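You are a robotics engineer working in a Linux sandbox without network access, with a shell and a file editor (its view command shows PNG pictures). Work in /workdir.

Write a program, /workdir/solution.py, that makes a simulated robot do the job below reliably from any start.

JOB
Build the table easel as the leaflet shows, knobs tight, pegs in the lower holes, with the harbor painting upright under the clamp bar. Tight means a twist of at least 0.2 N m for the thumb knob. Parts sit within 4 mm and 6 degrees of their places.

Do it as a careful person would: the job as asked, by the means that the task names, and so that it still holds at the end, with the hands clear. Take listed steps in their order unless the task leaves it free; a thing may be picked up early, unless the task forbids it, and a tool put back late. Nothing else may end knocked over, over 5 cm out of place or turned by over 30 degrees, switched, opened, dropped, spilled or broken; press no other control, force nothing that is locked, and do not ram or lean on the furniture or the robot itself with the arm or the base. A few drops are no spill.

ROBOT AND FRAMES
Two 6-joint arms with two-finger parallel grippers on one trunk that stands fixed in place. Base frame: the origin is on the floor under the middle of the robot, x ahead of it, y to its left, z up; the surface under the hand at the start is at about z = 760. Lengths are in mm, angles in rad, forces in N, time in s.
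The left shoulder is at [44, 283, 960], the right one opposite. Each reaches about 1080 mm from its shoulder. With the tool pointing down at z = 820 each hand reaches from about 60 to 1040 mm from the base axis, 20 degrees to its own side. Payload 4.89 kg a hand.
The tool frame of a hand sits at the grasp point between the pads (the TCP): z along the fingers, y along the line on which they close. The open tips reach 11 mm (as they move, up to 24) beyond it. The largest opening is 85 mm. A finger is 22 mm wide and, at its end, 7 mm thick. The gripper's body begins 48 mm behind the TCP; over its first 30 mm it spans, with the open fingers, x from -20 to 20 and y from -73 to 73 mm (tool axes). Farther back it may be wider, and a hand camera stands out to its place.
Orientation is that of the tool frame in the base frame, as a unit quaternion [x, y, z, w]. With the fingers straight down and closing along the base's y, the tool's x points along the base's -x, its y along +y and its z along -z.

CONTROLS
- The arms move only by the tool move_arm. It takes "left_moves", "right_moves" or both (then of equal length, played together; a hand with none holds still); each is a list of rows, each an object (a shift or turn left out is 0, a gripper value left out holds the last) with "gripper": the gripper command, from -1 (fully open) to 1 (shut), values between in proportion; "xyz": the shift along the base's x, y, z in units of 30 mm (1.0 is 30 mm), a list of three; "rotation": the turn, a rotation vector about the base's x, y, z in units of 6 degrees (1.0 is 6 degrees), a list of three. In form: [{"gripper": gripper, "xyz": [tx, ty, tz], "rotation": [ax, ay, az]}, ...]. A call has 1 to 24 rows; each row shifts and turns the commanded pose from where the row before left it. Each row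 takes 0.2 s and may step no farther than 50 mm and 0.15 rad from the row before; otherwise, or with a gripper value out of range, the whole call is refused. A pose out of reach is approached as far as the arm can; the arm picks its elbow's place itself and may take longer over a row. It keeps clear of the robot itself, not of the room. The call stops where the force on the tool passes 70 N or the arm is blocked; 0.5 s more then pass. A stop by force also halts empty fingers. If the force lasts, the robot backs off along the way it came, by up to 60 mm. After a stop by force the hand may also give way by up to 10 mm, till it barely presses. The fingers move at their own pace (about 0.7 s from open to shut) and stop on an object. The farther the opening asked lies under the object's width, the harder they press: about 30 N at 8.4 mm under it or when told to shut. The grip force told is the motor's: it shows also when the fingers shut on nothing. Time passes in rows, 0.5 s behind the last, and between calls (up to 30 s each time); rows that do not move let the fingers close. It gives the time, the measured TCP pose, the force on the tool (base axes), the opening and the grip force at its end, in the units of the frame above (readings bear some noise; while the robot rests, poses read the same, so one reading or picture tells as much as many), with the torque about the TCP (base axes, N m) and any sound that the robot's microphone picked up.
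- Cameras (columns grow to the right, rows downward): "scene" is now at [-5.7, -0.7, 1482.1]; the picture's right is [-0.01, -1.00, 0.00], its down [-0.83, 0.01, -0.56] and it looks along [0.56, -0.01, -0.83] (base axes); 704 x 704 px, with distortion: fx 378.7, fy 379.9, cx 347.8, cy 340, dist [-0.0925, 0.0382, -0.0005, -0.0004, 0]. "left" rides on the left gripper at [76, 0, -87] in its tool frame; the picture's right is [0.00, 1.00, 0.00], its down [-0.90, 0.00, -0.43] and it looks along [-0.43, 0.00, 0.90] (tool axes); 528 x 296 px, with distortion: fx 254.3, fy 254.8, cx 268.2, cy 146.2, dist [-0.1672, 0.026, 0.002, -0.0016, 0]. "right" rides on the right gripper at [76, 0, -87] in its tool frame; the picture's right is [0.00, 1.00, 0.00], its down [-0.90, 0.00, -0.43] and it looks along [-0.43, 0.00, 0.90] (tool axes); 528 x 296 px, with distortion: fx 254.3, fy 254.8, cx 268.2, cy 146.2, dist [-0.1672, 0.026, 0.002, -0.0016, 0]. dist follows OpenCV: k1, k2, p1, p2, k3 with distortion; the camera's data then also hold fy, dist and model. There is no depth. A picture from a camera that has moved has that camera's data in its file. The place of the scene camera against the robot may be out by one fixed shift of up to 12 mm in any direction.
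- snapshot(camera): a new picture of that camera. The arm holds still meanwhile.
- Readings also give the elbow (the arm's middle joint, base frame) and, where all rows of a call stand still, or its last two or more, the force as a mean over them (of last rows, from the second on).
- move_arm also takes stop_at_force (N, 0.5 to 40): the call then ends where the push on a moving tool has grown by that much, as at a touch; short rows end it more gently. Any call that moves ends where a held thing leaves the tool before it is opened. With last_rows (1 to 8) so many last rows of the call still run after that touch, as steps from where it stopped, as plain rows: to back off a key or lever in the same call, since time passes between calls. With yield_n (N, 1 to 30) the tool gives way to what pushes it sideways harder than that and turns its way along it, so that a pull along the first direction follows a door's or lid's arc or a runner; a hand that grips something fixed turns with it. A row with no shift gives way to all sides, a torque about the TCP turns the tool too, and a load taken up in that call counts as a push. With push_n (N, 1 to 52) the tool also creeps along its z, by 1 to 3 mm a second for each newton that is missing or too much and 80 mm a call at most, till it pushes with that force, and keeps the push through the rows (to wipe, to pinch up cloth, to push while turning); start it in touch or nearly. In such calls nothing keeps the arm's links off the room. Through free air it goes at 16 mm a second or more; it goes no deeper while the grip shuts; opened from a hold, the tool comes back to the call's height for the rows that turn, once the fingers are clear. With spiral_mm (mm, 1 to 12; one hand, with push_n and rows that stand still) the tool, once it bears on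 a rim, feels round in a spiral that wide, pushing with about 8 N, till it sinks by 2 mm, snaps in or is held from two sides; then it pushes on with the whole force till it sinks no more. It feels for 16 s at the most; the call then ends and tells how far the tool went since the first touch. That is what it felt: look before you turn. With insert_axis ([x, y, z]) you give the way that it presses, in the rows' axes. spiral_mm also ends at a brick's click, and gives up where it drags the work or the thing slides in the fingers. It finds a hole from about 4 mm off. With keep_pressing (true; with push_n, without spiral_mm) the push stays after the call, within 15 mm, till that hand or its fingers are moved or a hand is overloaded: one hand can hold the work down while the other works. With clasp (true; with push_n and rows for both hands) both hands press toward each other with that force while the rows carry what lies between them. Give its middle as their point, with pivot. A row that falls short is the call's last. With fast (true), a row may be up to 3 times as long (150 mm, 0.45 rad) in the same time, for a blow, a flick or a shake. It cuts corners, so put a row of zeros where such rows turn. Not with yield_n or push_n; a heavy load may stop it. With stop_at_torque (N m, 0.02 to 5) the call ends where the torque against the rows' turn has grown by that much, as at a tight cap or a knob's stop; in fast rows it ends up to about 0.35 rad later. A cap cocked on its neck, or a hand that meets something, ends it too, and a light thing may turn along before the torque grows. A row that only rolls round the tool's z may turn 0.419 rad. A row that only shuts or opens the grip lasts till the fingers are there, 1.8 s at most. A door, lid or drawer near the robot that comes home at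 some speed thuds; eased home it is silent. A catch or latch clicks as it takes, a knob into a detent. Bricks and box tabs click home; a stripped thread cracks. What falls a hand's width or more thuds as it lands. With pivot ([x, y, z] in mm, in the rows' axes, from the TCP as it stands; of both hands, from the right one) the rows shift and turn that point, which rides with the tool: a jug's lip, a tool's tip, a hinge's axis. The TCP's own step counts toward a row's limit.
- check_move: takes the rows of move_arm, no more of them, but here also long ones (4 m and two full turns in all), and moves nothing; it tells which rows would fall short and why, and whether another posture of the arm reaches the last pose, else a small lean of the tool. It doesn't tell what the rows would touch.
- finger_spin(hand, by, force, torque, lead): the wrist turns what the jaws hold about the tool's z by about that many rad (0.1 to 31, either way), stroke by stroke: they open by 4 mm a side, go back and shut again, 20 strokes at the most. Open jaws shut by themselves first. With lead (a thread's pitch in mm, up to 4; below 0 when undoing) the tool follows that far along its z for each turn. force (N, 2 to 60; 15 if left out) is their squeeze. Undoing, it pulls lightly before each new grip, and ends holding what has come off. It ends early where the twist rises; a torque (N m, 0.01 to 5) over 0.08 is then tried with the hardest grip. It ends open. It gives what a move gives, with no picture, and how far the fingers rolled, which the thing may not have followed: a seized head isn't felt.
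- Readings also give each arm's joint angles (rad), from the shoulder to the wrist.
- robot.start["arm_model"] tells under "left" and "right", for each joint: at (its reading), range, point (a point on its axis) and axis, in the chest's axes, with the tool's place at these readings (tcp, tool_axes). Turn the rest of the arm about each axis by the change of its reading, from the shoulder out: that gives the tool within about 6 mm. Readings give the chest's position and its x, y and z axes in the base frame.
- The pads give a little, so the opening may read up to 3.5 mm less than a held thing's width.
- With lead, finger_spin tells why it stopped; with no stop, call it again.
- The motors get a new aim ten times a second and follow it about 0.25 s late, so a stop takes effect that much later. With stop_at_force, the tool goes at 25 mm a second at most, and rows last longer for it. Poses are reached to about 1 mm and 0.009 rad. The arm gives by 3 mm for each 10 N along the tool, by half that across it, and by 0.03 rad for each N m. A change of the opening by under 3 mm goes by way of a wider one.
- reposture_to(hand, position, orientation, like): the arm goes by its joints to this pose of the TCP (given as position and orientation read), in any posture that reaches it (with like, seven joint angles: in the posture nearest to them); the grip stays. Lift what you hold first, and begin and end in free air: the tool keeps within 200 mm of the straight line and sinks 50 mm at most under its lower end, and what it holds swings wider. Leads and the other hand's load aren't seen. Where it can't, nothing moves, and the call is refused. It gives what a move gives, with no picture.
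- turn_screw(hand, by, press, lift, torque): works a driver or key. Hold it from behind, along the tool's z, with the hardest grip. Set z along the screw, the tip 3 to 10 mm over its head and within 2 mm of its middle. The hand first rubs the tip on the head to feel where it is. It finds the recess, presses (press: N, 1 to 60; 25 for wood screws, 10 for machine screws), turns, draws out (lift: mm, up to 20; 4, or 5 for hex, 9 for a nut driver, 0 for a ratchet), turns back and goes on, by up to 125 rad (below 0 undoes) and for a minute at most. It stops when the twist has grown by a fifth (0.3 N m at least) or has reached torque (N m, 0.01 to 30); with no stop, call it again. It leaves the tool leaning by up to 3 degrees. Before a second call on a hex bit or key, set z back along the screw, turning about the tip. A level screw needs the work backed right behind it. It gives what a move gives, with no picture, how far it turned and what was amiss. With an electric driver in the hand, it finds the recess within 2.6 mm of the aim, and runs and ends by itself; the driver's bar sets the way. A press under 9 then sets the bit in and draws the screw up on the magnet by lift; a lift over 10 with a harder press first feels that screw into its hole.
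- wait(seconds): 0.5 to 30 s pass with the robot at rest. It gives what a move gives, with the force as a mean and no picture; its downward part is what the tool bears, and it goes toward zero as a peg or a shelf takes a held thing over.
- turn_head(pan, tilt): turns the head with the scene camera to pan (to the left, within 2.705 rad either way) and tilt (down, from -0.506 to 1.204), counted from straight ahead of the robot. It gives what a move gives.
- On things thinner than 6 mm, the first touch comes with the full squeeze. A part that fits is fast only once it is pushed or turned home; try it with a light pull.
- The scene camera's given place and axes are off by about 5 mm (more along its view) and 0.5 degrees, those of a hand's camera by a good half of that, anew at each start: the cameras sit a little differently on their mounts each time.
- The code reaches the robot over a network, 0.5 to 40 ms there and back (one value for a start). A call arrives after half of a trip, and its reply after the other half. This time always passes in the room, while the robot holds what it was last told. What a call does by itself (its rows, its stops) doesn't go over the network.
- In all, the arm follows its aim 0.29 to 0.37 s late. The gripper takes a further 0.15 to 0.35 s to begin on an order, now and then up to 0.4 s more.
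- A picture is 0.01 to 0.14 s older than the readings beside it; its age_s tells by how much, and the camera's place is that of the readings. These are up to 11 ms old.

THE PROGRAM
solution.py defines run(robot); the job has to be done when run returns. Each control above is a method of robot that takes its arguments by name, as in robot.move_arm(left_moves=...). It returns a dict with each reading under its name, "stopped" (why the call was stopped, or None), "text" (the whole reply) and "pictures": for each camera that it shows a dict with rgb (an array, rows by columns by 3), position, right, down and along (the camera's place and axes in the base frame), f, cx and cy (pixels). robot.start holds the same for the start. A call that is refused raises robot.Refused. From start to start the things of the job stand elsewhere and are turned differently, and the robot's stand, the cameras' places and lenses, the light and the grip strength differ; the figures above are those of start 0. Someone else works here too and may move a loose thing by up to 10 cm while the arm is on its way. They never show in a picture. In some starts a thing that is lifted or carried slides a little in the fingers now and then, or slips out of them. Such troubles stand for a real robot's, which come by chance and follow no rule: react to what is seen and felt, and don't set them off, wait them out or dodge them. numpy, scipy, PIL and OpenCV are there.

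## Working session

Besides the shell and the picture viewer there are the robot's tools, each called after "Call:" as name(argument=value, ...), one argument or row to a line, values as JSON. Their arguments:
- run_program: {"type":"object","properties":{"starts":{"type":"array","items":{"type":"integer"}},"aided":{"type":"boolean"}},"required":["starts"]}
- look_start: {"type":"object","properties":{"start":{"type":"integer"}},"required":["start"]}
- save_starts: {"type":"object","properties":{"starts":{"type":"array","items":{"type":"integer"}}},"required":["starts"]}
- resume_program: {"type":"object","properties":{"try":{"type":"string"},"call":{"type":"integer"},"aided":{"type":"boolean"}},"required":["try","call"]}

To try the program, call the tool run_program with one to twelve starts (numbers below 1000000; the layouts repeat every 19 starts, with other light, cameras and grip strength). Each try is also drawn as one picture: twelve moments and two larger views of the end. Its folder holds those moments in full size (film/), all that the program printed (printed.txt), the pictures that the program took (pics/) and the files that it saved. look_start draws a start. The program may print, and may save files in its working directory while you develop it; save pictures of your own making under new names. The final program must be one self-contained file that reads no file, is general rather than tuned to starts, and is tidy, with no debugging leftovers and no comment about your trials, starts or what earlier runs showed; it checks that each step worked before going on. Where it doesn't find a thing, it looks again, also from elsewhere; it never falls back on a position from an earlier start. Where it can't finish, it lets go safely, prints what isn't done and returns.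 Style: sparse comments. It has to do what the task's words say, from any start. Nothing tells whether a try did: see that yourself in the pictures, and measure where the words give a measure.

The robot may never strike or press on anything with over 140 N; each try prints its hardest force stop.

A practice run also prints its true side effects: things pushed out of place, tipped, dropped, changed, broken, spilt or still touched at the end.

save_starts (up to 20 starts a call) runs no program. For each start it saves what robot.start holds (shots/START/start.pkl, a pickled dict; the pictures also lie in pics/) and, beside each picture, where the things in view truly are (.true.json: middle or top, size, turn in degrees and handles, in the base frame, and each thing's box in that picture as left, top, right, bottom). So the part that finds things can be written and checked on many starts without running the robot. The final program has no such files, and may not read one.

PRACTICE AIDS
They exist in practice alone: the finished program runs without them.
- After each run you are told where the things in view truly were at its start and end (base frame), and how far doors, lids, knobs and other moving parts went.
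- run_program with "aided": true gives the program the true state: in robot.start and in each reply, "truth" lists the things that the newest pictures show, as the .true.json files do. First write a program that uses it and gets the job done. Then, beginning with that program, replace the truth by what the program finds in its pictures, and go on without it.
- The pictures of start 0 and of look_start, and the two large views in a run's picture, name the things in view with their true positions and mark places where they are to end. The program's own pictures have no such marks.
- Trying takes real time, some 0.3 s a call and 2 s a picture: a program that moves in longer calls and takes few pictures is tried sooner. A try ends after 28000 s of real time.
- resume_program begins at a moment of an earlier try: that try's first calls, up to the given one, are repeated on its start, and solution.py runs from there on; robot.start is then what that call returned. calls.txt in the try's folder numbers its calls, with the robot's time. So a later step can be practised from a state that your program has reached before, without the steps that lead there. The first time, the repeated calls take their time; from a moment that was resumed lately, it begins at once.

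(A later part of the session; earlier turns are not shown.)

```bash
cd /workdir
for s in 21 23 24 28 29 30 36 26; do echo "== $s"; grep "Trying\|SOUND\|STOP\|dislodge\|nudge\|slid\|ease out\|views\|refind\|While\|Giving\|spin the\|pull\|scoop up" runs/017_start$s/printed.txt | cut -c1-135; echo "enter trials: $(grep -c '\] enter' runs/017_start$s/printed.txt), touches: $(grep -c '\] touch' runs/017_start$s/printed.txt)"; done
```

```text
== 21
[183 353s] pull 4.13 [-1.21 -0.24  4.13] [ 0.8  4.6 -0.7] [-0.02  0.07 -0.04]
[190 521s] spin the twist at the wrist rose to the torque asked for : 3.63
[251 623s] pull 4.38 [-1.22 -0.77  4.39] [1.  2.8 0.8] [ 0.04 -0.06  0.  ]
[259 794s] spin the twist at the wrist rose to the torque asked for : 3.526
[634 1437s] STOP move_arm stopped in row 22 (left hand): the held thing left the tool; the commanded pose is now the measured one
[634 1437s] SOUND ['heard: thud']
Trying again: the ledge slipped out of the fingers.
[660 1491s] refind ledge sup 0.65 weak 0.62 len 3769 d=[-17.7  99.   12.1] r=[ -0.6   0.4 -89.6] 1782.69
[660 1491s] refind ledge sup 0.65 weak 0.62 len 3769 d=[-17.7  99.   12.1] r=[ -0.6   0.4 -89.5] 1779.35
[660 1491s] refind ledge sup 0.65 weak 0.62 len 3773 d=[-17.7  99.   12.1] r=[ -0.5   0.3 -89.6] 1790.74
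[765 1723s] scoop up 4.20 [-0.4 -0.3  0.7]
enter trials: 23, touches: 2
== 23
[169 344s] pull 4.02 [0.66 0.11 4.02] [-0.3  0.4  0.6] [-0.02  0.03 -0.04]
[174 509s] spin the twist at the wrist rose to the torque asked for : 3.543
[230 605s] pull 4.64 [ 0.45 -0.37  4.74] [ 0.2  0.1 -0.4] [0.04 0.05 0.  ]
[235 768s] spin the twist at the wrist rose to the torque asked for : 3.159
[587 1389s] scoop up 3.90 [1.1 0.8 0. ]
enter trials: 9, touches: 2
== 24
[177 361s] pull 3.86 [-0.22 -0.2   3.56] [0.3 0.7 0.1] [-0.01  0.06 -0.02]
[182 538s] spin the twist at the wrist rose to the torque asked for : 3.508
[251 674s] pull 4.70 [0.23 1.41 4.71] [ 3.8 -2.1 -2.7] [-0.04  0.18 -0.03]
[258 847s] spin the twist at the wrist rose to the torque asked for : 5.672
[630 1517s] scoop up 4.00 [ 0.   0.3 -1.1]
Trying again: the clamp bar cannot be brought to its place with this grasp.
enter trials: 10, touches: 2
== 28
[174 355s] pull 5.13 [ 0.44 -0.    5.23] [-0.6 -1.2 -0.9] [0.02 0.03 0.01]
[179 520s] spin the twist at the wrist rose to the torque asked for : 4.974
[244 668s] refind knob sup 0.72 weak 0.66 len 577 d=[-0.1 62.   1.5] r=[ -2.5   3.3 164.3] 241.51
[244 668s] refind knob sup 0.72 weak 0.67 len 573 d=[ 0.1 62.2  1.4] r=[ -4.    1.9 159.4] 240.10
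[292 779s] pull 5.64 [ 0.75 -1.07  5.64] [ 0.2 -1.1  1.3] [-0.02 -0.01  0.02]
[298 946s] spin the twist at the wrist rose to the torque asked for : 3.718
[648 1561s] scoop up 4.00 [-0.8 -0.6 -0.2]
enter trials: 9, touches: 2
== 29
[171 348s] pull 4.86 [0.23 0.09 4.86] [-0.8  0.5  0.1] [-0.06  0.06  0.03]
[176 517s] spin the twist at the wrist rose to the torque asked for : 4.922
[235 629s] pull 4.31 [ 0.3  -0.64  4.31] [-0.3  0.9 -0.4] [-0.24  0.27  0.03]
[240 798s] spin the twist at the wrist rose to the torque asked for : 3.491
[280 876s] STOP move_arm stopped in row 10 (left hand): the held thing left the tool; the commanded pose is now the measured one
Trying again: the post slipped out of the fingers.
[310 948s] refind post sup 0.72 weak 0.69 len 2628 d=[-100.1    7.4  101. ] r=[ 7.8 78.3  5.3] 1223.50
[310 948s] refind post sup 0.72 weak 0.69 len 2628 d=[-100.1    7.4  101. ] r=[ 7.8 78.3  5.2] 1224.37
[310 948s] refind post sup 0.72 weak 0.69 len 2630 d=[-100.1    7.6  100.8] r=[-110.5   11.  -135.5] 1242.53
[698 1697s] scoop up 3.80 [-0.1  0.1 -0.8]
enter trials: 12, touches: 2
== 30
[172 348s] pull 4.14 [-0.41 -0.26  4.14] [-0.1 -0.1  0.8] [-0.01  0.02 -0.01]
[180 521s] spin the twist at the wrist rose to the torque asked for : 3.578
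[244 631s] pull 4.55 [-0.23  0.48  4.55] [-0.8 -0.7 -0.4] [-0.04  0.02  0.02]
[252 803s] spin the twist at the wrist rose to the torque asked for : 3.56
[625 1468s] scoop up 4.00 [-0.4 -0.4 -0.4]
enter trials: 12, touches: 2
== 36
[178 351s] pull 5.52 [-0.84  0.42  5.52] [ 0.   0.5 -0.1] [0.04 0.03 0.05]
[184 517s] spin the twist at the wrist rose to the torque asked for : 4.014
[246 627s] pull 4.46 [1.3  0.49 4.46] [-1.2 -3.6  0.8] [-0.01 -0.04 -0.01]
[252 792s] spin the twist at the wrist rose to the torque asked for : 3.176
[611 1429s] scoop up 4.00 [-0.5  0.5 -0.6]
enter trials: 9, touches: 2
== 26
[167 340s] pull 4.94 [-0.86  0.41  5.04] [-0.4 -0.8 -0.4] [-0.06 -0.06  0.01]
[172 506s] spin the twist at the wrist rose to the torque asked for : 4.154
[238 627s] pull 6.80 [-0.12 -0.49 10.  ] [-0.6 -0.3  0.3] [ 0.    0.   -0.01]
[247 645s] pull 5.30 [1.6  1.85 5.3 ] [-1.  -4.2 -0.2] [ 0.01  0.03 -0.04]
[255 814s] spin the twist at the wrist rose to the torque asked for : 4.154
[741 1674s] scoop up 4.10 [-0.5  0.2 -0.4]
enter trials: 25, touches: 3
```

View /workdir/runs/017_start36/film.png

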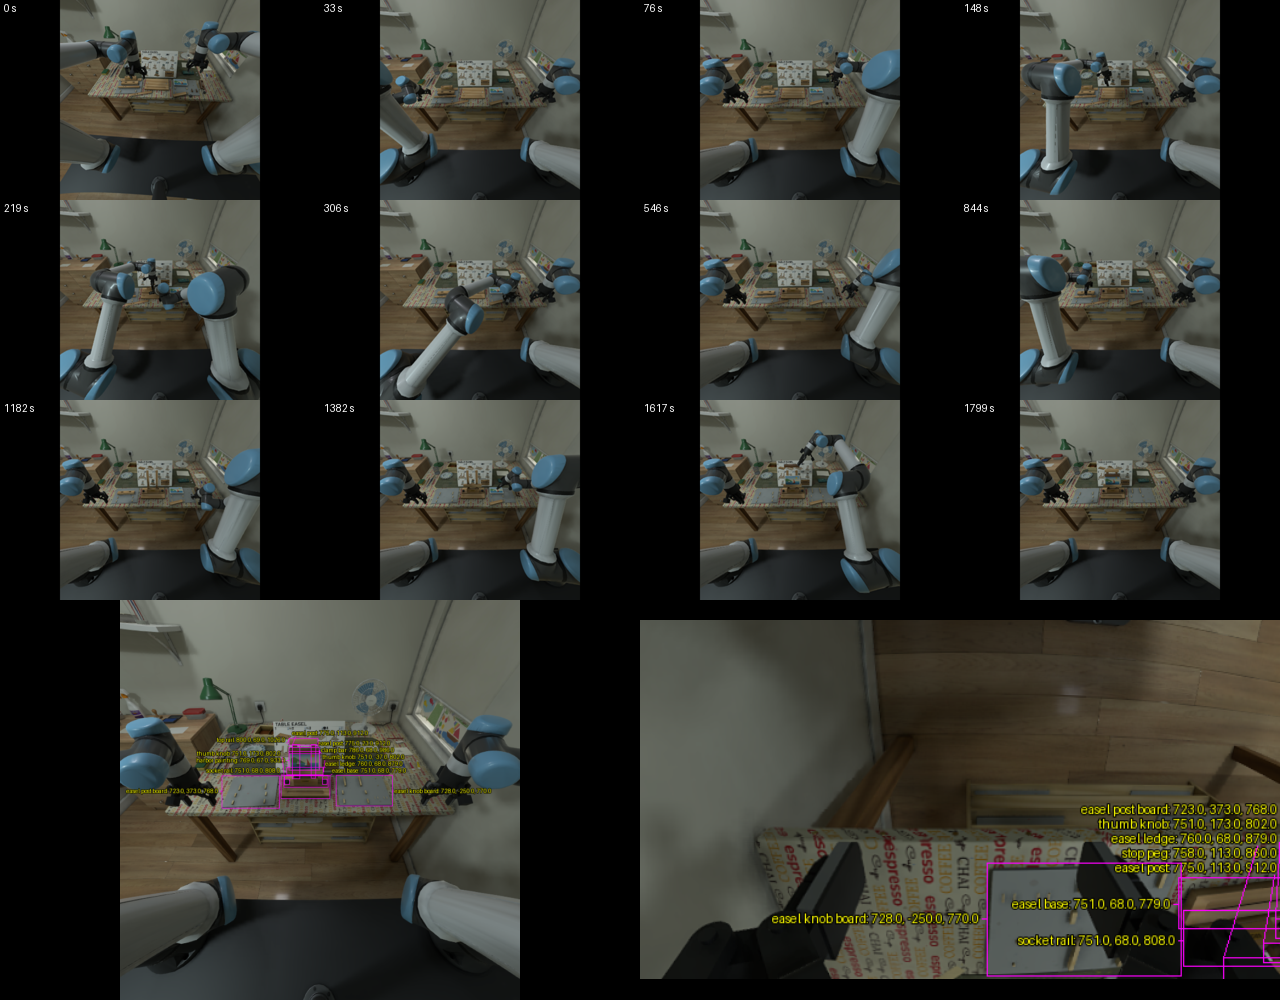

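```bash
cd /workdir && python - <<'E'
import cv2,glob,numpy as np
ims=[]
for s in (21,23,24,28,29,30,36,26):
    fs=sorted(glob.glob(f'runs/017_start{s}/pics/*.png'),key=lambda f:int(f.split('/')[-1].split('_')[0]))
    im=cv2.imread(fs[-1])[::-1,::-1]; im=np.clip(255*(im/255.)**.75,0,255).astype(np.uint8).copy()
    cv2.putText(im,str(s),(5,20),0,.7,(0,255,255),2); ims.append(im)
ims.append(ims[0]*0)
cv2.imwrite('/tmp/m.png',np.vstack([np.hstack(ims[i:i+3]) for i in (0,3,6)]))
a=cv2.imread(glob.glob('runs/017_start36/fit_0810_review_3.jpg')[0]); b=cv2.imread(glob.glob('runs/017_start26/fit_0933_review_4.jpg')[0])
cv2.imwrite('/tmp/m2.png',cv2.resize(np.vstack([a,b]),None,fx=.7,fy=.7))
E
for s in 21 26; do echo == $s; grep "\] enter\|checkpoint [a-z]*$\|checkpoint [a-z]* [a-z]*$\|\] align\|\] home" runs/017_start$s/printed.txt | grep -v "lifted\|aligned" | cut -c1-120 | awk '/checkpoint (peg|post)/{p=1} /checkpoint (ledge)/{p=0} p' | head -42; done
```

```text
== 21
[264 797s] == checkpoint post
[304 877s] align 3.59 [ 0.29 -3.23 40.44] 0.85
[308 881s] align 0.25 [ 0.58 -0.12  9.25] 0.41
[312 887s] enter stopped [ 0.33  0.86 -3.59] [-1.  -0.8  1.3] [0.   0.07 0.  ]
[318 896s] enter stopped [ 1.24  0.25 -5.11] [ 0.3 -0.4 -0.5] [-0.05 -0.03  0.04]
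[320 903s] home stopped [ 1.37  0.62 -1.38] [ 2.4 -0.4 -0.4] [ 0.   -0.08  0.08]
[329 911s] == checkpoint post
[370 1004s] align 2.92 [-0.7  -0.91 42.36] 0.54
[377 1011s] align 1.04 [-0.76 -0.04  8.25] 0.45
[383 1020s] enter stopped [-0.32  0.59 -3.51] [0.4 0.6 1. ] [ 0.02 -0.03 -0.03]
[389 1029s] enter stopped [ 0.17  0.31 -3.65] [1.3 0.5 0.2] [ 0.09 -0.14 -0.02]
[395 1037s] enter stopped [-0.11  0.07 -3.73] [ 0.7 -0.3  0.5] [ 0.04  0.04 -0.06]
[401 1045s] enter stopped [-0.38  0.27 -3.6 ] [ 0.  -0.1  0. ] [ 0.    0.05 -0.01]
[407 1054s] enter stopped [-0.44  0.03 -3.67] [ 0.7 -0.1  0. ] [ 0.   -0.04 -0.05]
[413 1062s] enter stopped [-0.72  0.02 -3.87] [ 0.9 -0.5 -0.2] [-0.01 -0.17 -0.05]
[417 1068s] enter stopped [-0.31 -0.23 -3.8 ] [1.3 1.2 1.2] [ 0.16 -0.11 -0.07]
[423 1076s] enter stopped [-0.09 -0.38 -3.91] [0.3 0.1 0.7] [0.05 0.01 0.02]
[429 1084s] enter stopped [ 0.28  0.74 -2.89] [-0.4  0.  -0.9] [ 0.11  0.07 -0.02]
[435 1093s] enter stopped [-0.48  1.62 -3.74] [-0.1  1.   0.4] [ 0.04  0.09 -0.03]
[438 1098s] enter stopped [-0.74  1.5  -3.89] [-0.1  0.   0.9] [ 0.   -0.05 -0.06]
[444 1106s] enter stopped [-1.08  1.22 -4.33] [ 0.  -0.7  0.6] [-0.06  0.01 -0.03]
[450 1114s] enter stopped [-1.36  1.04 -4.05] [1.7 0.  0.3] [ 0.04 -0.25 -0.03]
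[456 1123s] enter stopped [-1.26  0.   -4.74] [ 0.9  1.  -0.8] [-0.01 -0.18 -0.06]
[457 1124s] home stopped [-1.55 -1.   30.8 ] [ 0.8  0.4 -0.9] [ 0.09 -0.23 -0.11]
[460 1132s] home stopped [-1.38  1.01  7.6 ] [ 3.1 -0.4 -0.4] [ 0.05 -0.23 -0.03]
[462 1136s] home stopped [-1.49  1.01  6.08] [ 0.9 -0.9  0.2] [-0.02  0.02 -0.01]
[464 1141s] home None [-1.69  1.24  3.87] [ 3.8  0.6 19.3] [ 0.11 -0.03 -0.08]
[473 1149s] == checkpoint peg
[514 1230s] align 3.21 [ 1.64  0.93 39.5 ] 0.06
[518 1233s] align 0.49 [ 0.73 -0.11  9.24] 0.26
[524 1242s] enter None [-0.84 -0.49 -6.58] [-0.8 -0.1 -1.7] [-0.02  0.1   0.04]
[526 1246s] home stopped [-0.14 -0.52 -1.92] [-1.2 -0.7 -0.3] [0.01 0.03 0.04]
[535 1254s] == checkpoint peg
[574 1331s] align 2.63 [ 0.6   2.75 39.95] 0.47
[580 1337s] align 1.06 [0.16 0.28 8.11] 0.19
[586 1345s] enter stopped [-0.13 -1.18 -5.34] [-0.4  0.2 -1.9] [0.   0.06 0.03]
[588 1350s] home stopped [-0.3  -0.35 -2.69] [-1.1  0.2 -0.8] [-0.04  0.04 -0.01]
== 26
[268 839s] == checkpoint post
[349 999s] align 3.79 [ 1.1   4.36 40.89] 0.78
[354 1003s] align 1.15 [1.54 0.39 9.53] 0.37
[360 1012s] enter None [ 1.91  0.02 -7.18] [ 1.  -2.2 -0.5] [-0.26 -0.06  0.02]
[362 1019s] home stopped [ 1.75  2.02 -1.53] [ 2.1 -1.2  0.1] [-0.19 -0.12  0.03]
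[371 1027s] == checkpoint post
[415 1123s] align 3.08 [ 1.68 -1.34 41.02] 0.58
[420 1128s] align 0.75 [ 0.76 -0.07  9.84] 0.54
[425 1136s] enter stopped [ 0.64 -0.36 -4.07] [0.7 0.7 1. ] [-0.05 -0.04  0.02]
[429 1142s] enter stopped [ 0.86  0.09 -4.32] [ 0.3 -0.2  0.8] [ 0.03 -0.04  0.04]
[432 1148s] enter stopped [ 0.91  1.04 -4.42] [ 0.8 -0.7 -0.4] [ 0.   -0.02  0.02]
[435 1153s] enter stopped [ 0.71  0.92 -3.84] [-0.3 -0.8 -0.9] [-0.11  0.05 -0.01]
[441 1162s] enter stopped [ 0.86  0.77 -4.17] [ 0.6 -2.1  0.2] [-0.17 -0.07  0.02]
[447 1170s] enter stopped [ 0.55  0.49 -3.71] [ 1.3 -1.6 -0.2] [-0.11 -0.07  0.04]
[453 1179s] enter stopped [ 0.91  0.81 -4.36] [ 1.3 -0.6  0.6] [ 0.   -0.19  0.04]
[459 1188s] enter stopped [ 1.41  0.69 -4.18] [1.2 0.9 1.9] [ 0.15 -0.03  0.04]
[465 1196s] enter stopped [ 1.36  0.9  -3.65] [-0.2 -0.7 -0.5] [0.   0.04 0.01]
[468 1202s] enter stopped [ 1.3   0.98 -4.04] [-0.2  0.8 -0.8] [-0.04  0.04  0.01]
[474 1210s] enter stopped [ 0.43  1.39 -3.55] [-0.1  0.  -0.2] [-0.08  0.02 -0.02]
[477 1214s] enter stopped [-2.36  0.76  0.51] [1.2 0.1 0.2] [ 0.02 -0.06 -0.04]
[483 1222s] enter stopped [-0.57  0.08 -1.17] [-0.1 -1.7 -0.2] [-0.13 -0.02  0.  ]
[489 1229s] enter stopped [-0.82 -0.54 -1.15] [ 0.4 -1.5 -0.5] [-0.1  -0.13  0.02]
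[495 1237s] enter stopped [-0.55 -0.68 -0.98] [-0.7 -0.4 -0.5] [ 0.    0.03 -0.01]
[501 1245s] enter stopped [ 0.05 -0.25 -3.05] [0.3 0.4 0.2] [-0.08  0.03 -0.02]
[507 1253s] enter stopped [ 1.1   0.48 -4.65] [ 0.6 -0.6  0.3] [ 0.   -0.14  0.07]
[508 1255s] home stopped [ 1.52  0.22 31.  ] [ 0.2 -0.7 -1. ] [-0.02  0.01  0.02]
[511 1262s] home stopped [ 1.68  0.09 -1.64] [0.4 1.5 1. ] [-0.04 -0.18  0.01]
[520 1270s] == checkpoint peg
[559 1346s] align 1.28 [-1.07  0.28 41.43] 0.65
[564 1350s] align 0.77 [-0.12  0.75  9.34] 0.86
[570 1359s] enter None [-0.3 -0.5 -6.3] [ 0.4  0.5 -0.6] [ 0.   -0.04 -0.01]
[572 1364s] home stopped [-0.17 -0.49 -0.66] [-1.5  0.2  0.3] [0.03 0.02 0.03]
[581 1371s] == checkpoint peg
[619 1449s] align 0.72 [-0.53  0.12 40.19] 0.46
[623 1453s] align 0.72 [-0.17 -0.06  8.49] 0.39
[629 1462s] enter None [-0.01 -0.6  -7.23] [-0.1  0.6 -0.7] [ 0.02  0.   -0.02]
[631 1466s] home stopped [-0.46 -0.83 -0.83] [-0.6  0.5  1.5] [-0.04 -0.01  0.  ]
```

View /tmp/m.png

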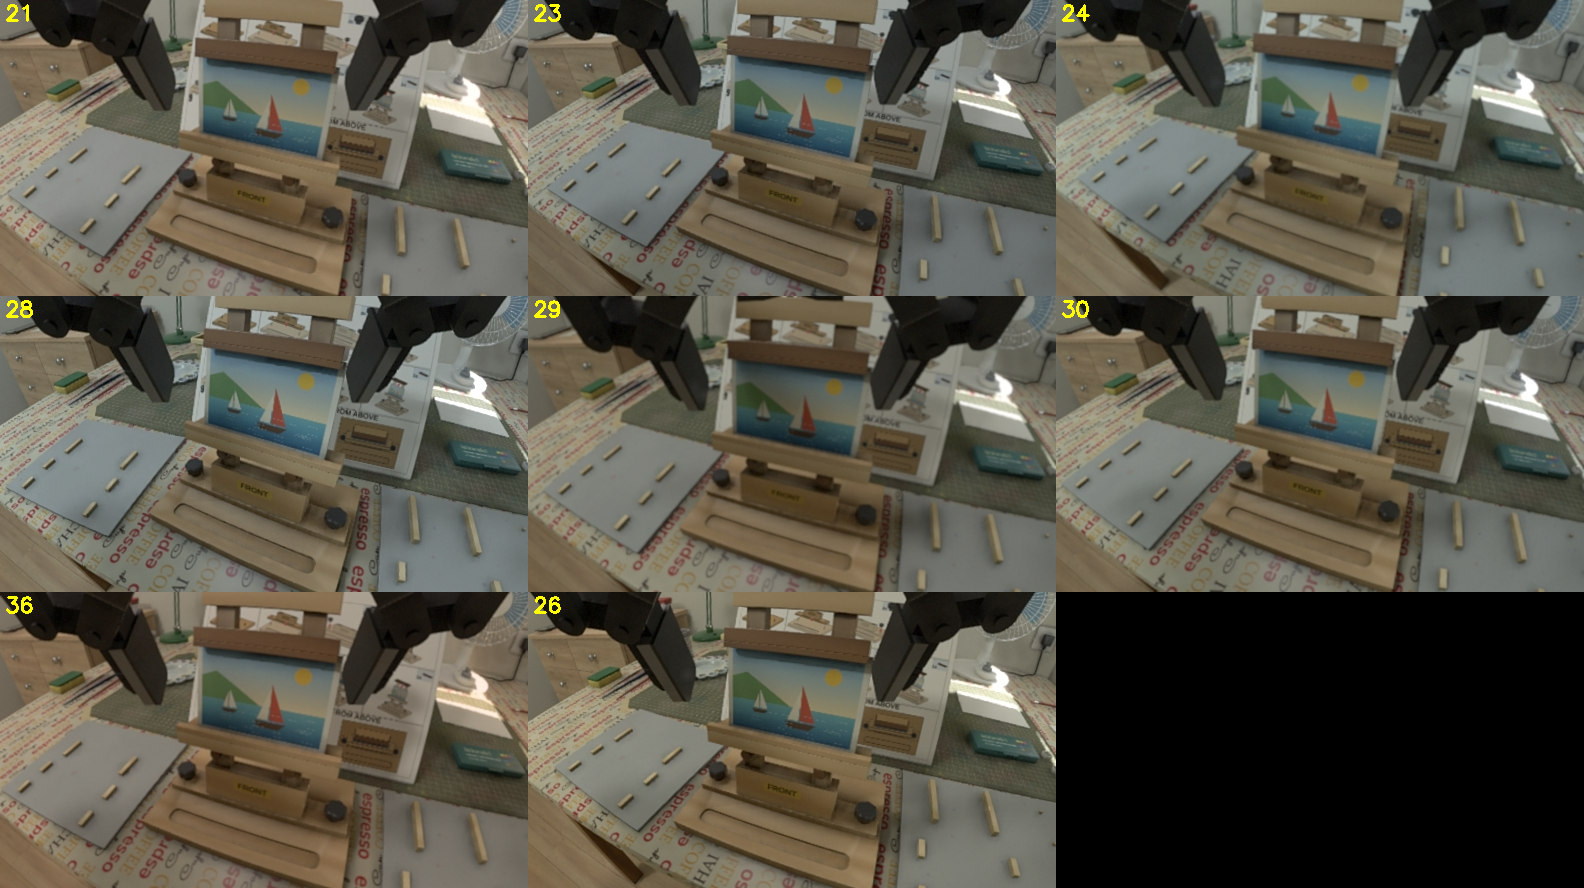

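View /tmp/m2.png

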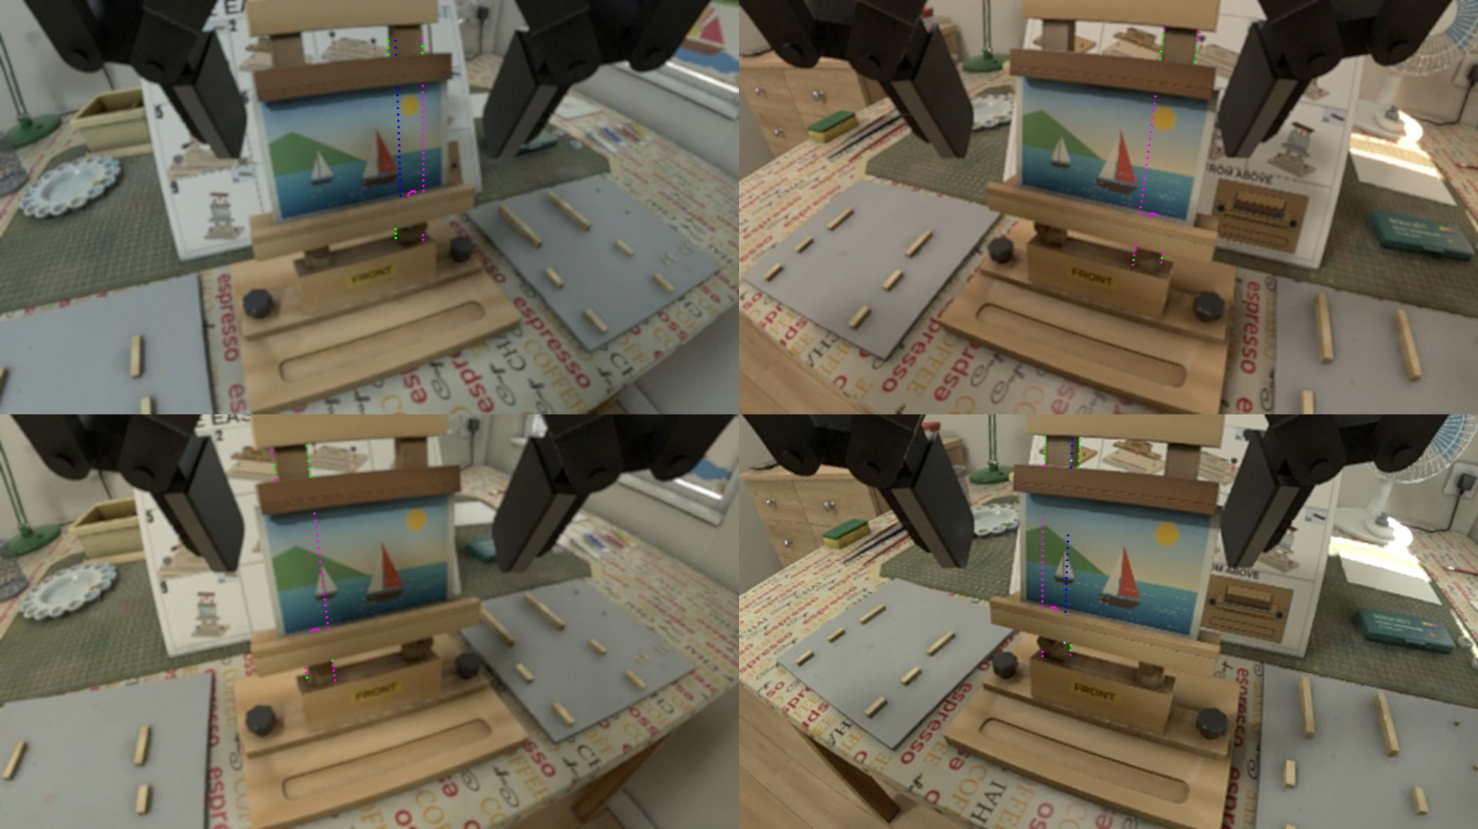

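```bash
cd /workdir; wc -l dev/p*.py; cat dev/p9_job.py
```

```text
   171 dev/p1_geom.py
   126 dev/p2_kin.py
   209 dev/p3_view.py
   253 dev/p4_shape.py
   310 dev/p5_fit.py
   267 dev/p6_arm.py
   269 dev/p7_cell.py
   466 dev/p8_grasp.py
   371 dev/p9_job.py
  2442 total


# ---------------------------------------------------------------- joining parts

STANDOFF, HOVER, TIGHT, ATTEMPTS = 42.0, 9.0, 0.35, 5
ON_TABLE, MOUNTED, WATCHED = (4, 4, 0.8, 0.1, 0.1, 2), (2, 2, 1.5, 0.3, 0.3, 0.4), (0.6, 0.6, 0.6, 0.1, 0.1, 0.15)


class Joint:
    """Where a part goes. mouth() is a frame at the place of first contact, with z along the way out."""

    def __init__(self, part, owner, guides, mouth, depth, seat=np.eye(4), span=40.0, push=8.0, play=0.4):
        self.part, self.owner, self.guides, self.mouth = part, owner, guides, mouth
        self.seat, self.depth, self.span, self.push, self.play = seat, depth, span, push, play

    def at(self, height):
        """The part's pose at this height over its seat."""
        return self.mouth() @ pose((0, 0, height - self.depth)) @ self.seat

    def path(self):
        return [self.at(h) for h in np.linspace(self.depth + STANDOFF, 0, 3 + int(self.depth / 40))]

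    def offset(self):
        return self.mouth()[:3, :3].T @ (self.part.T[:3, 3] - self.at(0)[:3, 3])

    def height(self):
        return self.offset()[2]

    def tilt(self):
        return min(gap(self.part.T @ S, self.at(0))[1] for S in self.part.shape.symmetries)

    def near(self):
        return np.hypot(*self.offset()[:2]) < 15 and self.height() < self.depth + STANDOFF + 15

    def engaged(self):
        return np.hypot(*self.offset()[:2]) < 4.0 and self.height() < self.depth - 1 and self.tilt() < 9

    def home(self):
        return self.engaged() and abs(self.height()) < 2.6 and abs(self.offset()[0]) < 3.0

    def pivot(self, guide):
        """A frame with the guide's axes at the mouth."""
        return pose(apply(inv(guide.T), self.mouth()[:3, 3]))

    def focus(self):
        return self.mouth()[:3, 3] + 30 * Z * (self.part.shape is PAINTING)

    def side(self):
        """The direction from which the joint is best seen."""
        return self.mouth()[:3, :3] @ (-Y if self.part.shape is PAINTING else Z)

    def look(self, cell, arm, parts):
        return cell.look(arm, parts, self.focus(), 170 + self.span / 2, self.span, 2, self.side())


def measure(cell, joint):
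    """Takes the exact place of what the part is to be joined to; where that is hidden, the base tells it."""
    for _ in range(2):
        arm = cell.free_arm(joint.part.middle)
        arm.other.park()
        views = joint.look(cell, arm, joint.guides)
        base_seen = cell.track(cell.base, views, ON_TABLE)
        if all([base_seen if guide is cell.base else cell.track(guide, views, MOUNTED, joint.pivot(guide))
                for guide in joint.guides]):
            return
        cell.inspect(cell.base)


def bring(cell, joint, arm):
    """Carries the part to a stand over its place, and brings the other hand's camera there to watch."""
    part, watcher = joint.part, arm.other
    watcher.park()
    choice = way_to_set(cell, part, arm, arm.grasp, joint.path())
    if choice is None:
        raise Trouble(f"the {part.name} cannot be brought to its place with this grasp")
    arm.grip = arm.grip @ inv(choice.symmetry)
    part.T = arm.tool @ arm.grip
    tools = [T @ inv(arm.grip) for T in joint.path()]
    arm.travel(tools[0])
    swept = sum((arm.solid_at(T) + arm.load().at(T) for T in tools + [backed(tools[-1], 60)]), Boxes())
    near = joint.at(joint.depth + HOVER)
    here, part.T = part.T, near
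    spots = cell.viewpoints(watcher, joint.guides + [part], joint.focus(), 170 + joint.span / 2, joint.span,
                            [(near @ inv(arm.grip) @ MOUNT)[:3, 3]], swept, arm.solid_at(near @ inv(arm.grip)), joint.side())
    part.T = here
    watcher.open_to(85)
    watcher.travel_to_any(spots)


def align(cell, joint, arm):
    """Comes nearer as both cameras confirm the part and its place; tells whether the place is still there."""
    planned = None
    for _ in range(6):
        if planned is None or max(gap(planned, arm.grip)) > 4:
            bring(cell, joint, arm)
            planned = arm.grip
        else:
            arm.settle(joint.at(joint.depth + HOVER) @ inv(arm.grip), joint.mouth()[:3, 3], 0.8)
        views, before = cell.snap(arm, arm.other), joint.offset()
        check_grip(arm, views)
        fits = [Fit(guide, guide.T, views, WATCHED, (6, 3, 2.5), joint.pivot(guide)) for guide in joint.guides]
        for guide, fit in zip(joint.guides, fits):
            log("still", guide.name, fit, guide.T)
            if fit.good:
                guide.move(fit.T)
        if not any(fit.good for fit in fits) and Fit(cell.base, cell.base.T, views, MOUNTED, (4, 2.5)).refuted:
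            return False
        surprise = np.linalg.norm(joint.offset() - before)
        log("align", surprise, joint.offset() - joint.depth * Z, joint.tilt())
        if joint.height() < joint.depth + 2 * HOVER and surprise < 1.2:
            break
    return True


def trials(joint, arm, pitch):
    """Holds the part just over its mouth: first at the middle, then at spots on two rings around that."""
    mouth = joint.mouth()
    for ring, count in ((0, 1), (1, 6), (2, 10)):
        for k in range(count):
            aside = mouth[:3, :3] @ turn(Z, 360 * k / count) @ X * ring * pitch
            arm.settle(shifted(joint.at(joint.depth + 2.5), aside) @ inv(arm.grip), mouth[:3, 3], 0.45)
            yield mouth[:3, 2]
            arm.slide(mouth[:3, 2] * (joint.depth + 2.5 - joint.height()), 2.0)


def enter(joint, arm):
    """Feels the part into the mouth of its place; tells whether it went in."""
    way = min(joint.depth, 7.0)
    for out in trials(joint, arm, 1.0):
        stopped = arm.slide(-out * (joint.height() - joint.depth + way), 0.8, stop_at_force=3.0)
        log("enter", stopped and "stopped", joint.offset() - joint.depth * Z, arm.read("contact_force"), arm.read("ft_torque"))
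        if joint.height() < joint.depth - way + 2.5:
            return True
    return False


def catch_thread(joint, arm):
    """Turns the knob on the end of its stud till a light pull no longer lifts it; tells whether it has caught."""
    arm.other.park()
    for out in trials(joint, arm, 1.4):
        met = arm.slide(-out * (joint.height() - 1), 0.7, stop_at_force=2.0)
        log("touch", met and "stopped", joint.offset(), arm.read("contact_force"))
        if met:
            axis, start = pose(joint.part.middle), arm.aim
            degrees = min(110.0, np.degrees(arm.joints[5] - arm.chain.limits[5, 0]) - 10)
            arm.play([axis @ pose(rotation=turn(out, -angle)) @ inv(axis) @ start
                      for angle in np.linspace(0, degrees, 15)[1:]], push_n=4.0)
            arm.aim, before = arm.tool, joint.height()
            arm.slide(5 * out, 0.7, stop_at_force=3.0)
            log("pull", before, joint.offset(), arm.read("contact_force"), arm.read("ft_torque"))
            if joint.height() < before + 2:
                return True
    return False


def drive(joint, arm):
    """Slides the part home, giving way to the side where it binds; tells whether it was felt to arrive."""
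    out = joint.mouth()[:3, 2]
    for push in joint.push * np.linspace(1, 2, 5):
        stopped = joint.height() > 8 and arm.slide(-out * (joint.height() - 6), 3.0, stop_at_force=push)
        stopped = stopped or arm.slide(-out * (joint.height() + 8), 0.9, stop_at_force=push)
        log("home", stopped and "stopped", joint.offset(), arm.read("contact_force"), arm.read("ft_torque"))
        if not stopped or joint.height() < 3:
            return bool(stopped)
        force = arm.read("contact_force")
        arm.slide(2 * out + np.clip(0.35 * (force - out * (force @ out)), -1.5, 1.5))
    return False


def screw(cell, joint, arm):
    """Turns the knob down its stud; tells whether the twist rose to tight at the bottom."""
    seat, arm.held = arm.tool[2, 3] - joint.height(), None
    arm.open_to(arm.width + RELEASE)
    arm.settle(pose(vec(*joint.part.middle[:2], arm.tool[2, 3]), axes(arm.tool[:3, 1], -Z)))
    for _ in range(4):
        reply = cell.call("finger_spin", hand=arm.name, by=20.0, torque=TIGHT, lead=1.0)
        log("spin", reply["stopped"], reply["text"].split("fingers rolled")[-1][:9].strip(), arm.tool[:3, 3], arm.tool[2, 3] - seat)
        arm.aim = arm.tool
        if reply["stopped"]:
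            break
    tight = "twist" in (reply["stopped"] or "") and arm.tool[2, 3] < seat + 4
    joint.part.T = joint.at(0)
    arm.slide(40 * Z)
    return tight


def finish(cell, joint, arm):
    """Takes a part that has begun to enter the rest of the way and lets go; tells whether it was felt to be home."""
    if joint.part.shape is KNOB:
        return screw(cell, joint, arm)
    felt = drive(joint, arm)
    cell.snap(arm.other)
    let_go(arm)
    return felt


def attach(cell, joint, arm):
    aligned = align(cell, joint, arm)
    checkpoint(cell, "aligned " + joint.part.name)
    if aligned and (catch_thread if joint.part.shape is KNOB else enter)(joint, arm):
        return finish(cell, joint, arm)
    arm.other.park()
    arm.glide(joint.path()[0] @ inv(arm.grip), 8.0)
    raise Trouble(f"the {joint.part.name} did not go in" if aligned else "the easel has moved")


def follow_up(cell, joint):
    """Takes hold again of a part that stopped short of its seat, and finishes it."""
    part = joint.part
    taking = plan_direct(cell, part, [part.T, joint.at(0)])
    if taking is None:
        raise Trouble(f"the {part.name} is stuck out of reach")
    part.T = part.T @ taking.symmetry
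    return take(cell, taking.arm, part, taking.grasp) and finish(cell, joint, taking.arm)


def seated(cell, joint, felt):
    """Looks whether the part is in its place; it counts as lost if it is not on the way there either."""
    part, views = joint.part, cell.snap(*cell.arms.values())
    about, spread = inv(joint.at(0)) @ joint.mouth(), (1.0 + joint.play, 1.5, 3, *[joint.play] * 3)
    for again in (False, True):
        if again:
            arm = cell.free_arm(part.middle)
            arm.other.park()
            views = joint.look(cell, arm, [part]) if part.shape in (POST, PAINTING) else cell.look(
                arm, [part], part.middle, 170 + joint.span / 2, 2 * joint.span)
            cell.track(cell.base, views, ON_TABLE)
        fit = max((Fit(part, joint.at(height), views, spread, (8, 4, 2.5), about)
                   for height in np.arange(0, joint.depth, 5)), key=lambda fit: fit.merit)
        log("seat", part.name, fit, joint.at(0))
        if fit.good or (again and felt and not fit.refuted):
            part.lost = False
            part.move(fit.T if fit.good else joint.at(0))
            log("result", joint.offset(), joint.tilt())
            if joint.home():
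                return True
    part.lost = part.lost or not fit.good
    return False


def attempt_joint(cell, joint):
    """One attempt at the joint, from wherever the part now is; tells whether it is done."""
    part = joint.part
    if part.lost and part.shape is not KNOB and joint.near() and seated(cell, joint, False):
        return True
    if part.lost:
        cell.refind(part)
    if cell.holder(part) is None and joint.engaged():
        felt = follow_up(cell, joint)
    else:
        measure(cell, joint)
        felt = attach(cell, joint, fetch(cell, part, joint.path()))
    return seated(cell, joint, felt) and (felt or part.shape is not KNOB)


def mount(cell, joint):
    part = joint.part
    for attempt in range(ATTEMPTS):
        try:
            if attempt:
                free_hands(cell, keep=part if attempt % 2 or part is cell.painting else None)
            if attempt_joint(cell, joint):
                part.placed = True
                joint.owner.carried.append(part)
                return
        except Trouble as trouble:
            print(f"Trying again: {trouble}.")
    raise Trouble(f"the {part.name} is not in its place")


def face_front(cell):
    """Turns the base, by the rail that is screwed to it, till its front can be worked on."""
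    base, home = cell.base, apply(cell.leaflet.T, (0, -165, 0))
    rotations = [turn(Z, yaw) @ cell.leaflet.T[:3, :3] for yaw in (0, -10, 10)]
    for _ in range(ATTEMPTS):
        if angle_of(base.T[:3, :3].T @ rotations[0]) < 25 and np.linalg.norm(base.middle - home) < 90:
            return
        try:
            places = list(itertools.islice(free_places(cell, base, rotations, home, 8), 12))
            if not places:
                return
            set_down(cell, fetch(cell, base, [shifted(places[0], 45 * Z), places[0]]), places)
        except Trouble as trouble:
            print(f"Trying again: {trouble}.")
            free_hands(cell)
        cell.inspect(base)


def along_posts(cell, height):
    """A frame midway between the posts, this far from their lower ends."""
    left, right = sorted(cell.posts, key=lambda post: apply(inv(cell.rail.T), post.middle)[0])
    ends = [apply(post.T, height * Z) for post in (left, right)]
    z = unit(left.T[:3, 2] + right.T[:3, 2])
    return pose(np.mean(ends, 0), axes(np.cross(z, ends[1] - ends[0]), z))


def peg_hole(cell, post):
    front = -post.T[:3, 1] * np.sign(post.T[:3, 1] @ cell.rail.T[:3, 1])
    return pose(apply(post.T, PEG_HOLE * Z) + 7 * front, axes(post.T[:3, 2], front))


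def joints(cell):
    """The leaflet's steps in their order."""
    base, rail, posts = cell.base, cell.rail, cell.posts

    def on(part, frame):
        return lambda: part.T @ frame

    def tops():
        return along_posts(cell, POST_LENGTH)

    def shelf():
        return along_posts(cell, PAINTING_AT) @ pose((0, -8.5, 0), turn(X, 15)) @ pose(8 * Z)

    steps = [Joint(rail, base, [base], on(base, pose(STUD_HEIGHT * Z)), STUD_HEIGHT, span=125)]
    studs = sorted((vec(side * STUD_X, 0, STUD_HEIGHT) for side in (1, -1)), key=lambda stud: -abs(apply(base.T, stud)[1]))
    knobs = sorted(cell.knobs, key=lambda knob: np.linalg.norm(knob.middle - apply(base.T, studs[0])))
    for knob, stud in zip(knobs, studs):
        steps.append(Joint(knob, rail, [base], on(base, pose(stud)), STUD_HEIGHT - FLANGE, span=60))
    for post, side in zip(posts, (1, -1)):
        steps.append(Joint(post, rail, [rail], on(rail, MOUTH @ pose(side * POST_X * X)), SOCKET_DEPTH, push=12))
    for peg, post in zip(cell.pegs, posts):
        steps.append(Joint(peg, post, [post], functools.partial(peg_hole, cell, post), 24, pose(24 * Z, turn(X, -90)), push=4, play=2))
    return steps + [
        Joint(cell.ledge, rail, posts, tops, POST_LENGTH - LEDGE_AT, span=70, push=6, play=1.5),
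        Joint(cell.painting, rail, posts, shelf, 8, pose(rotation=turn(X, -15)) @ pose(51 * Z, turn(X, 90)), 90, 2.5, 2),
        Joint(cell.clamp, rail, posts, tops, POST_LENGTH - CLAMP_AT, span=70, push=4, play=1.5),
        Joint(cell.top, rail, posts, tops, TOP_DEPTH, span=70, push=10, play=1.5)]


def review(cell, steps):
    """A last look at the whole easel from both sides; a part that is plainly not in its place is not done."""
    views = []
    for arm in cell.arms.values():
        arm.other.park()
        views += cell.look(arm, [joint.part for joint in steps], cell.ledge.middle, 300, 200, 1, -cell.rail.T[:3, 1])
    cell.track(cell.base, views, ON_TABLE)
    for joint in steps:
        fit = Fit(joint.part, joint.part.T, views, MOUNTED, (4, 2.5))
        log("review", joint.part.name, fit, joint.part.T)
        joint.part.placed &= fit.length < 100 or fit.support > 0.6 * fit.proof
    cell.painting.placed &= not upside_down(cell.painting.T, views)


def withdraw(cell):
    for step in (functools.partial(free_hands, cell), *(arm.park for arm in cell.arms.values())):
        try:
            step()
        except Trouble as trouble:
            print(f"While withdrawing: {trouble}.")


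def run(robot):
    cell = Cell(robot)
    try:
        if not restore(cell):
            cell.survey()
        steps = joints(cell)
        for joint in steps:
            if not joint.part.placed:
                checkpoint(cell, joint.part.name)
                if joint.part is cell.posts[0]:
                    face_front(cell)
                mount(cell, joint)
        checkpoint(cell, "end")
        review(cell, steps)
    except Trouble as trouble:
        print(f"Giving up: {trouble}.")
    withdraw(cell)
    missing = [part.name for part in cell.parts[1:] if not part.placed]
    print("Not in place: " + ", ".join(missing) + "." if missing else "The easel is built.")
```

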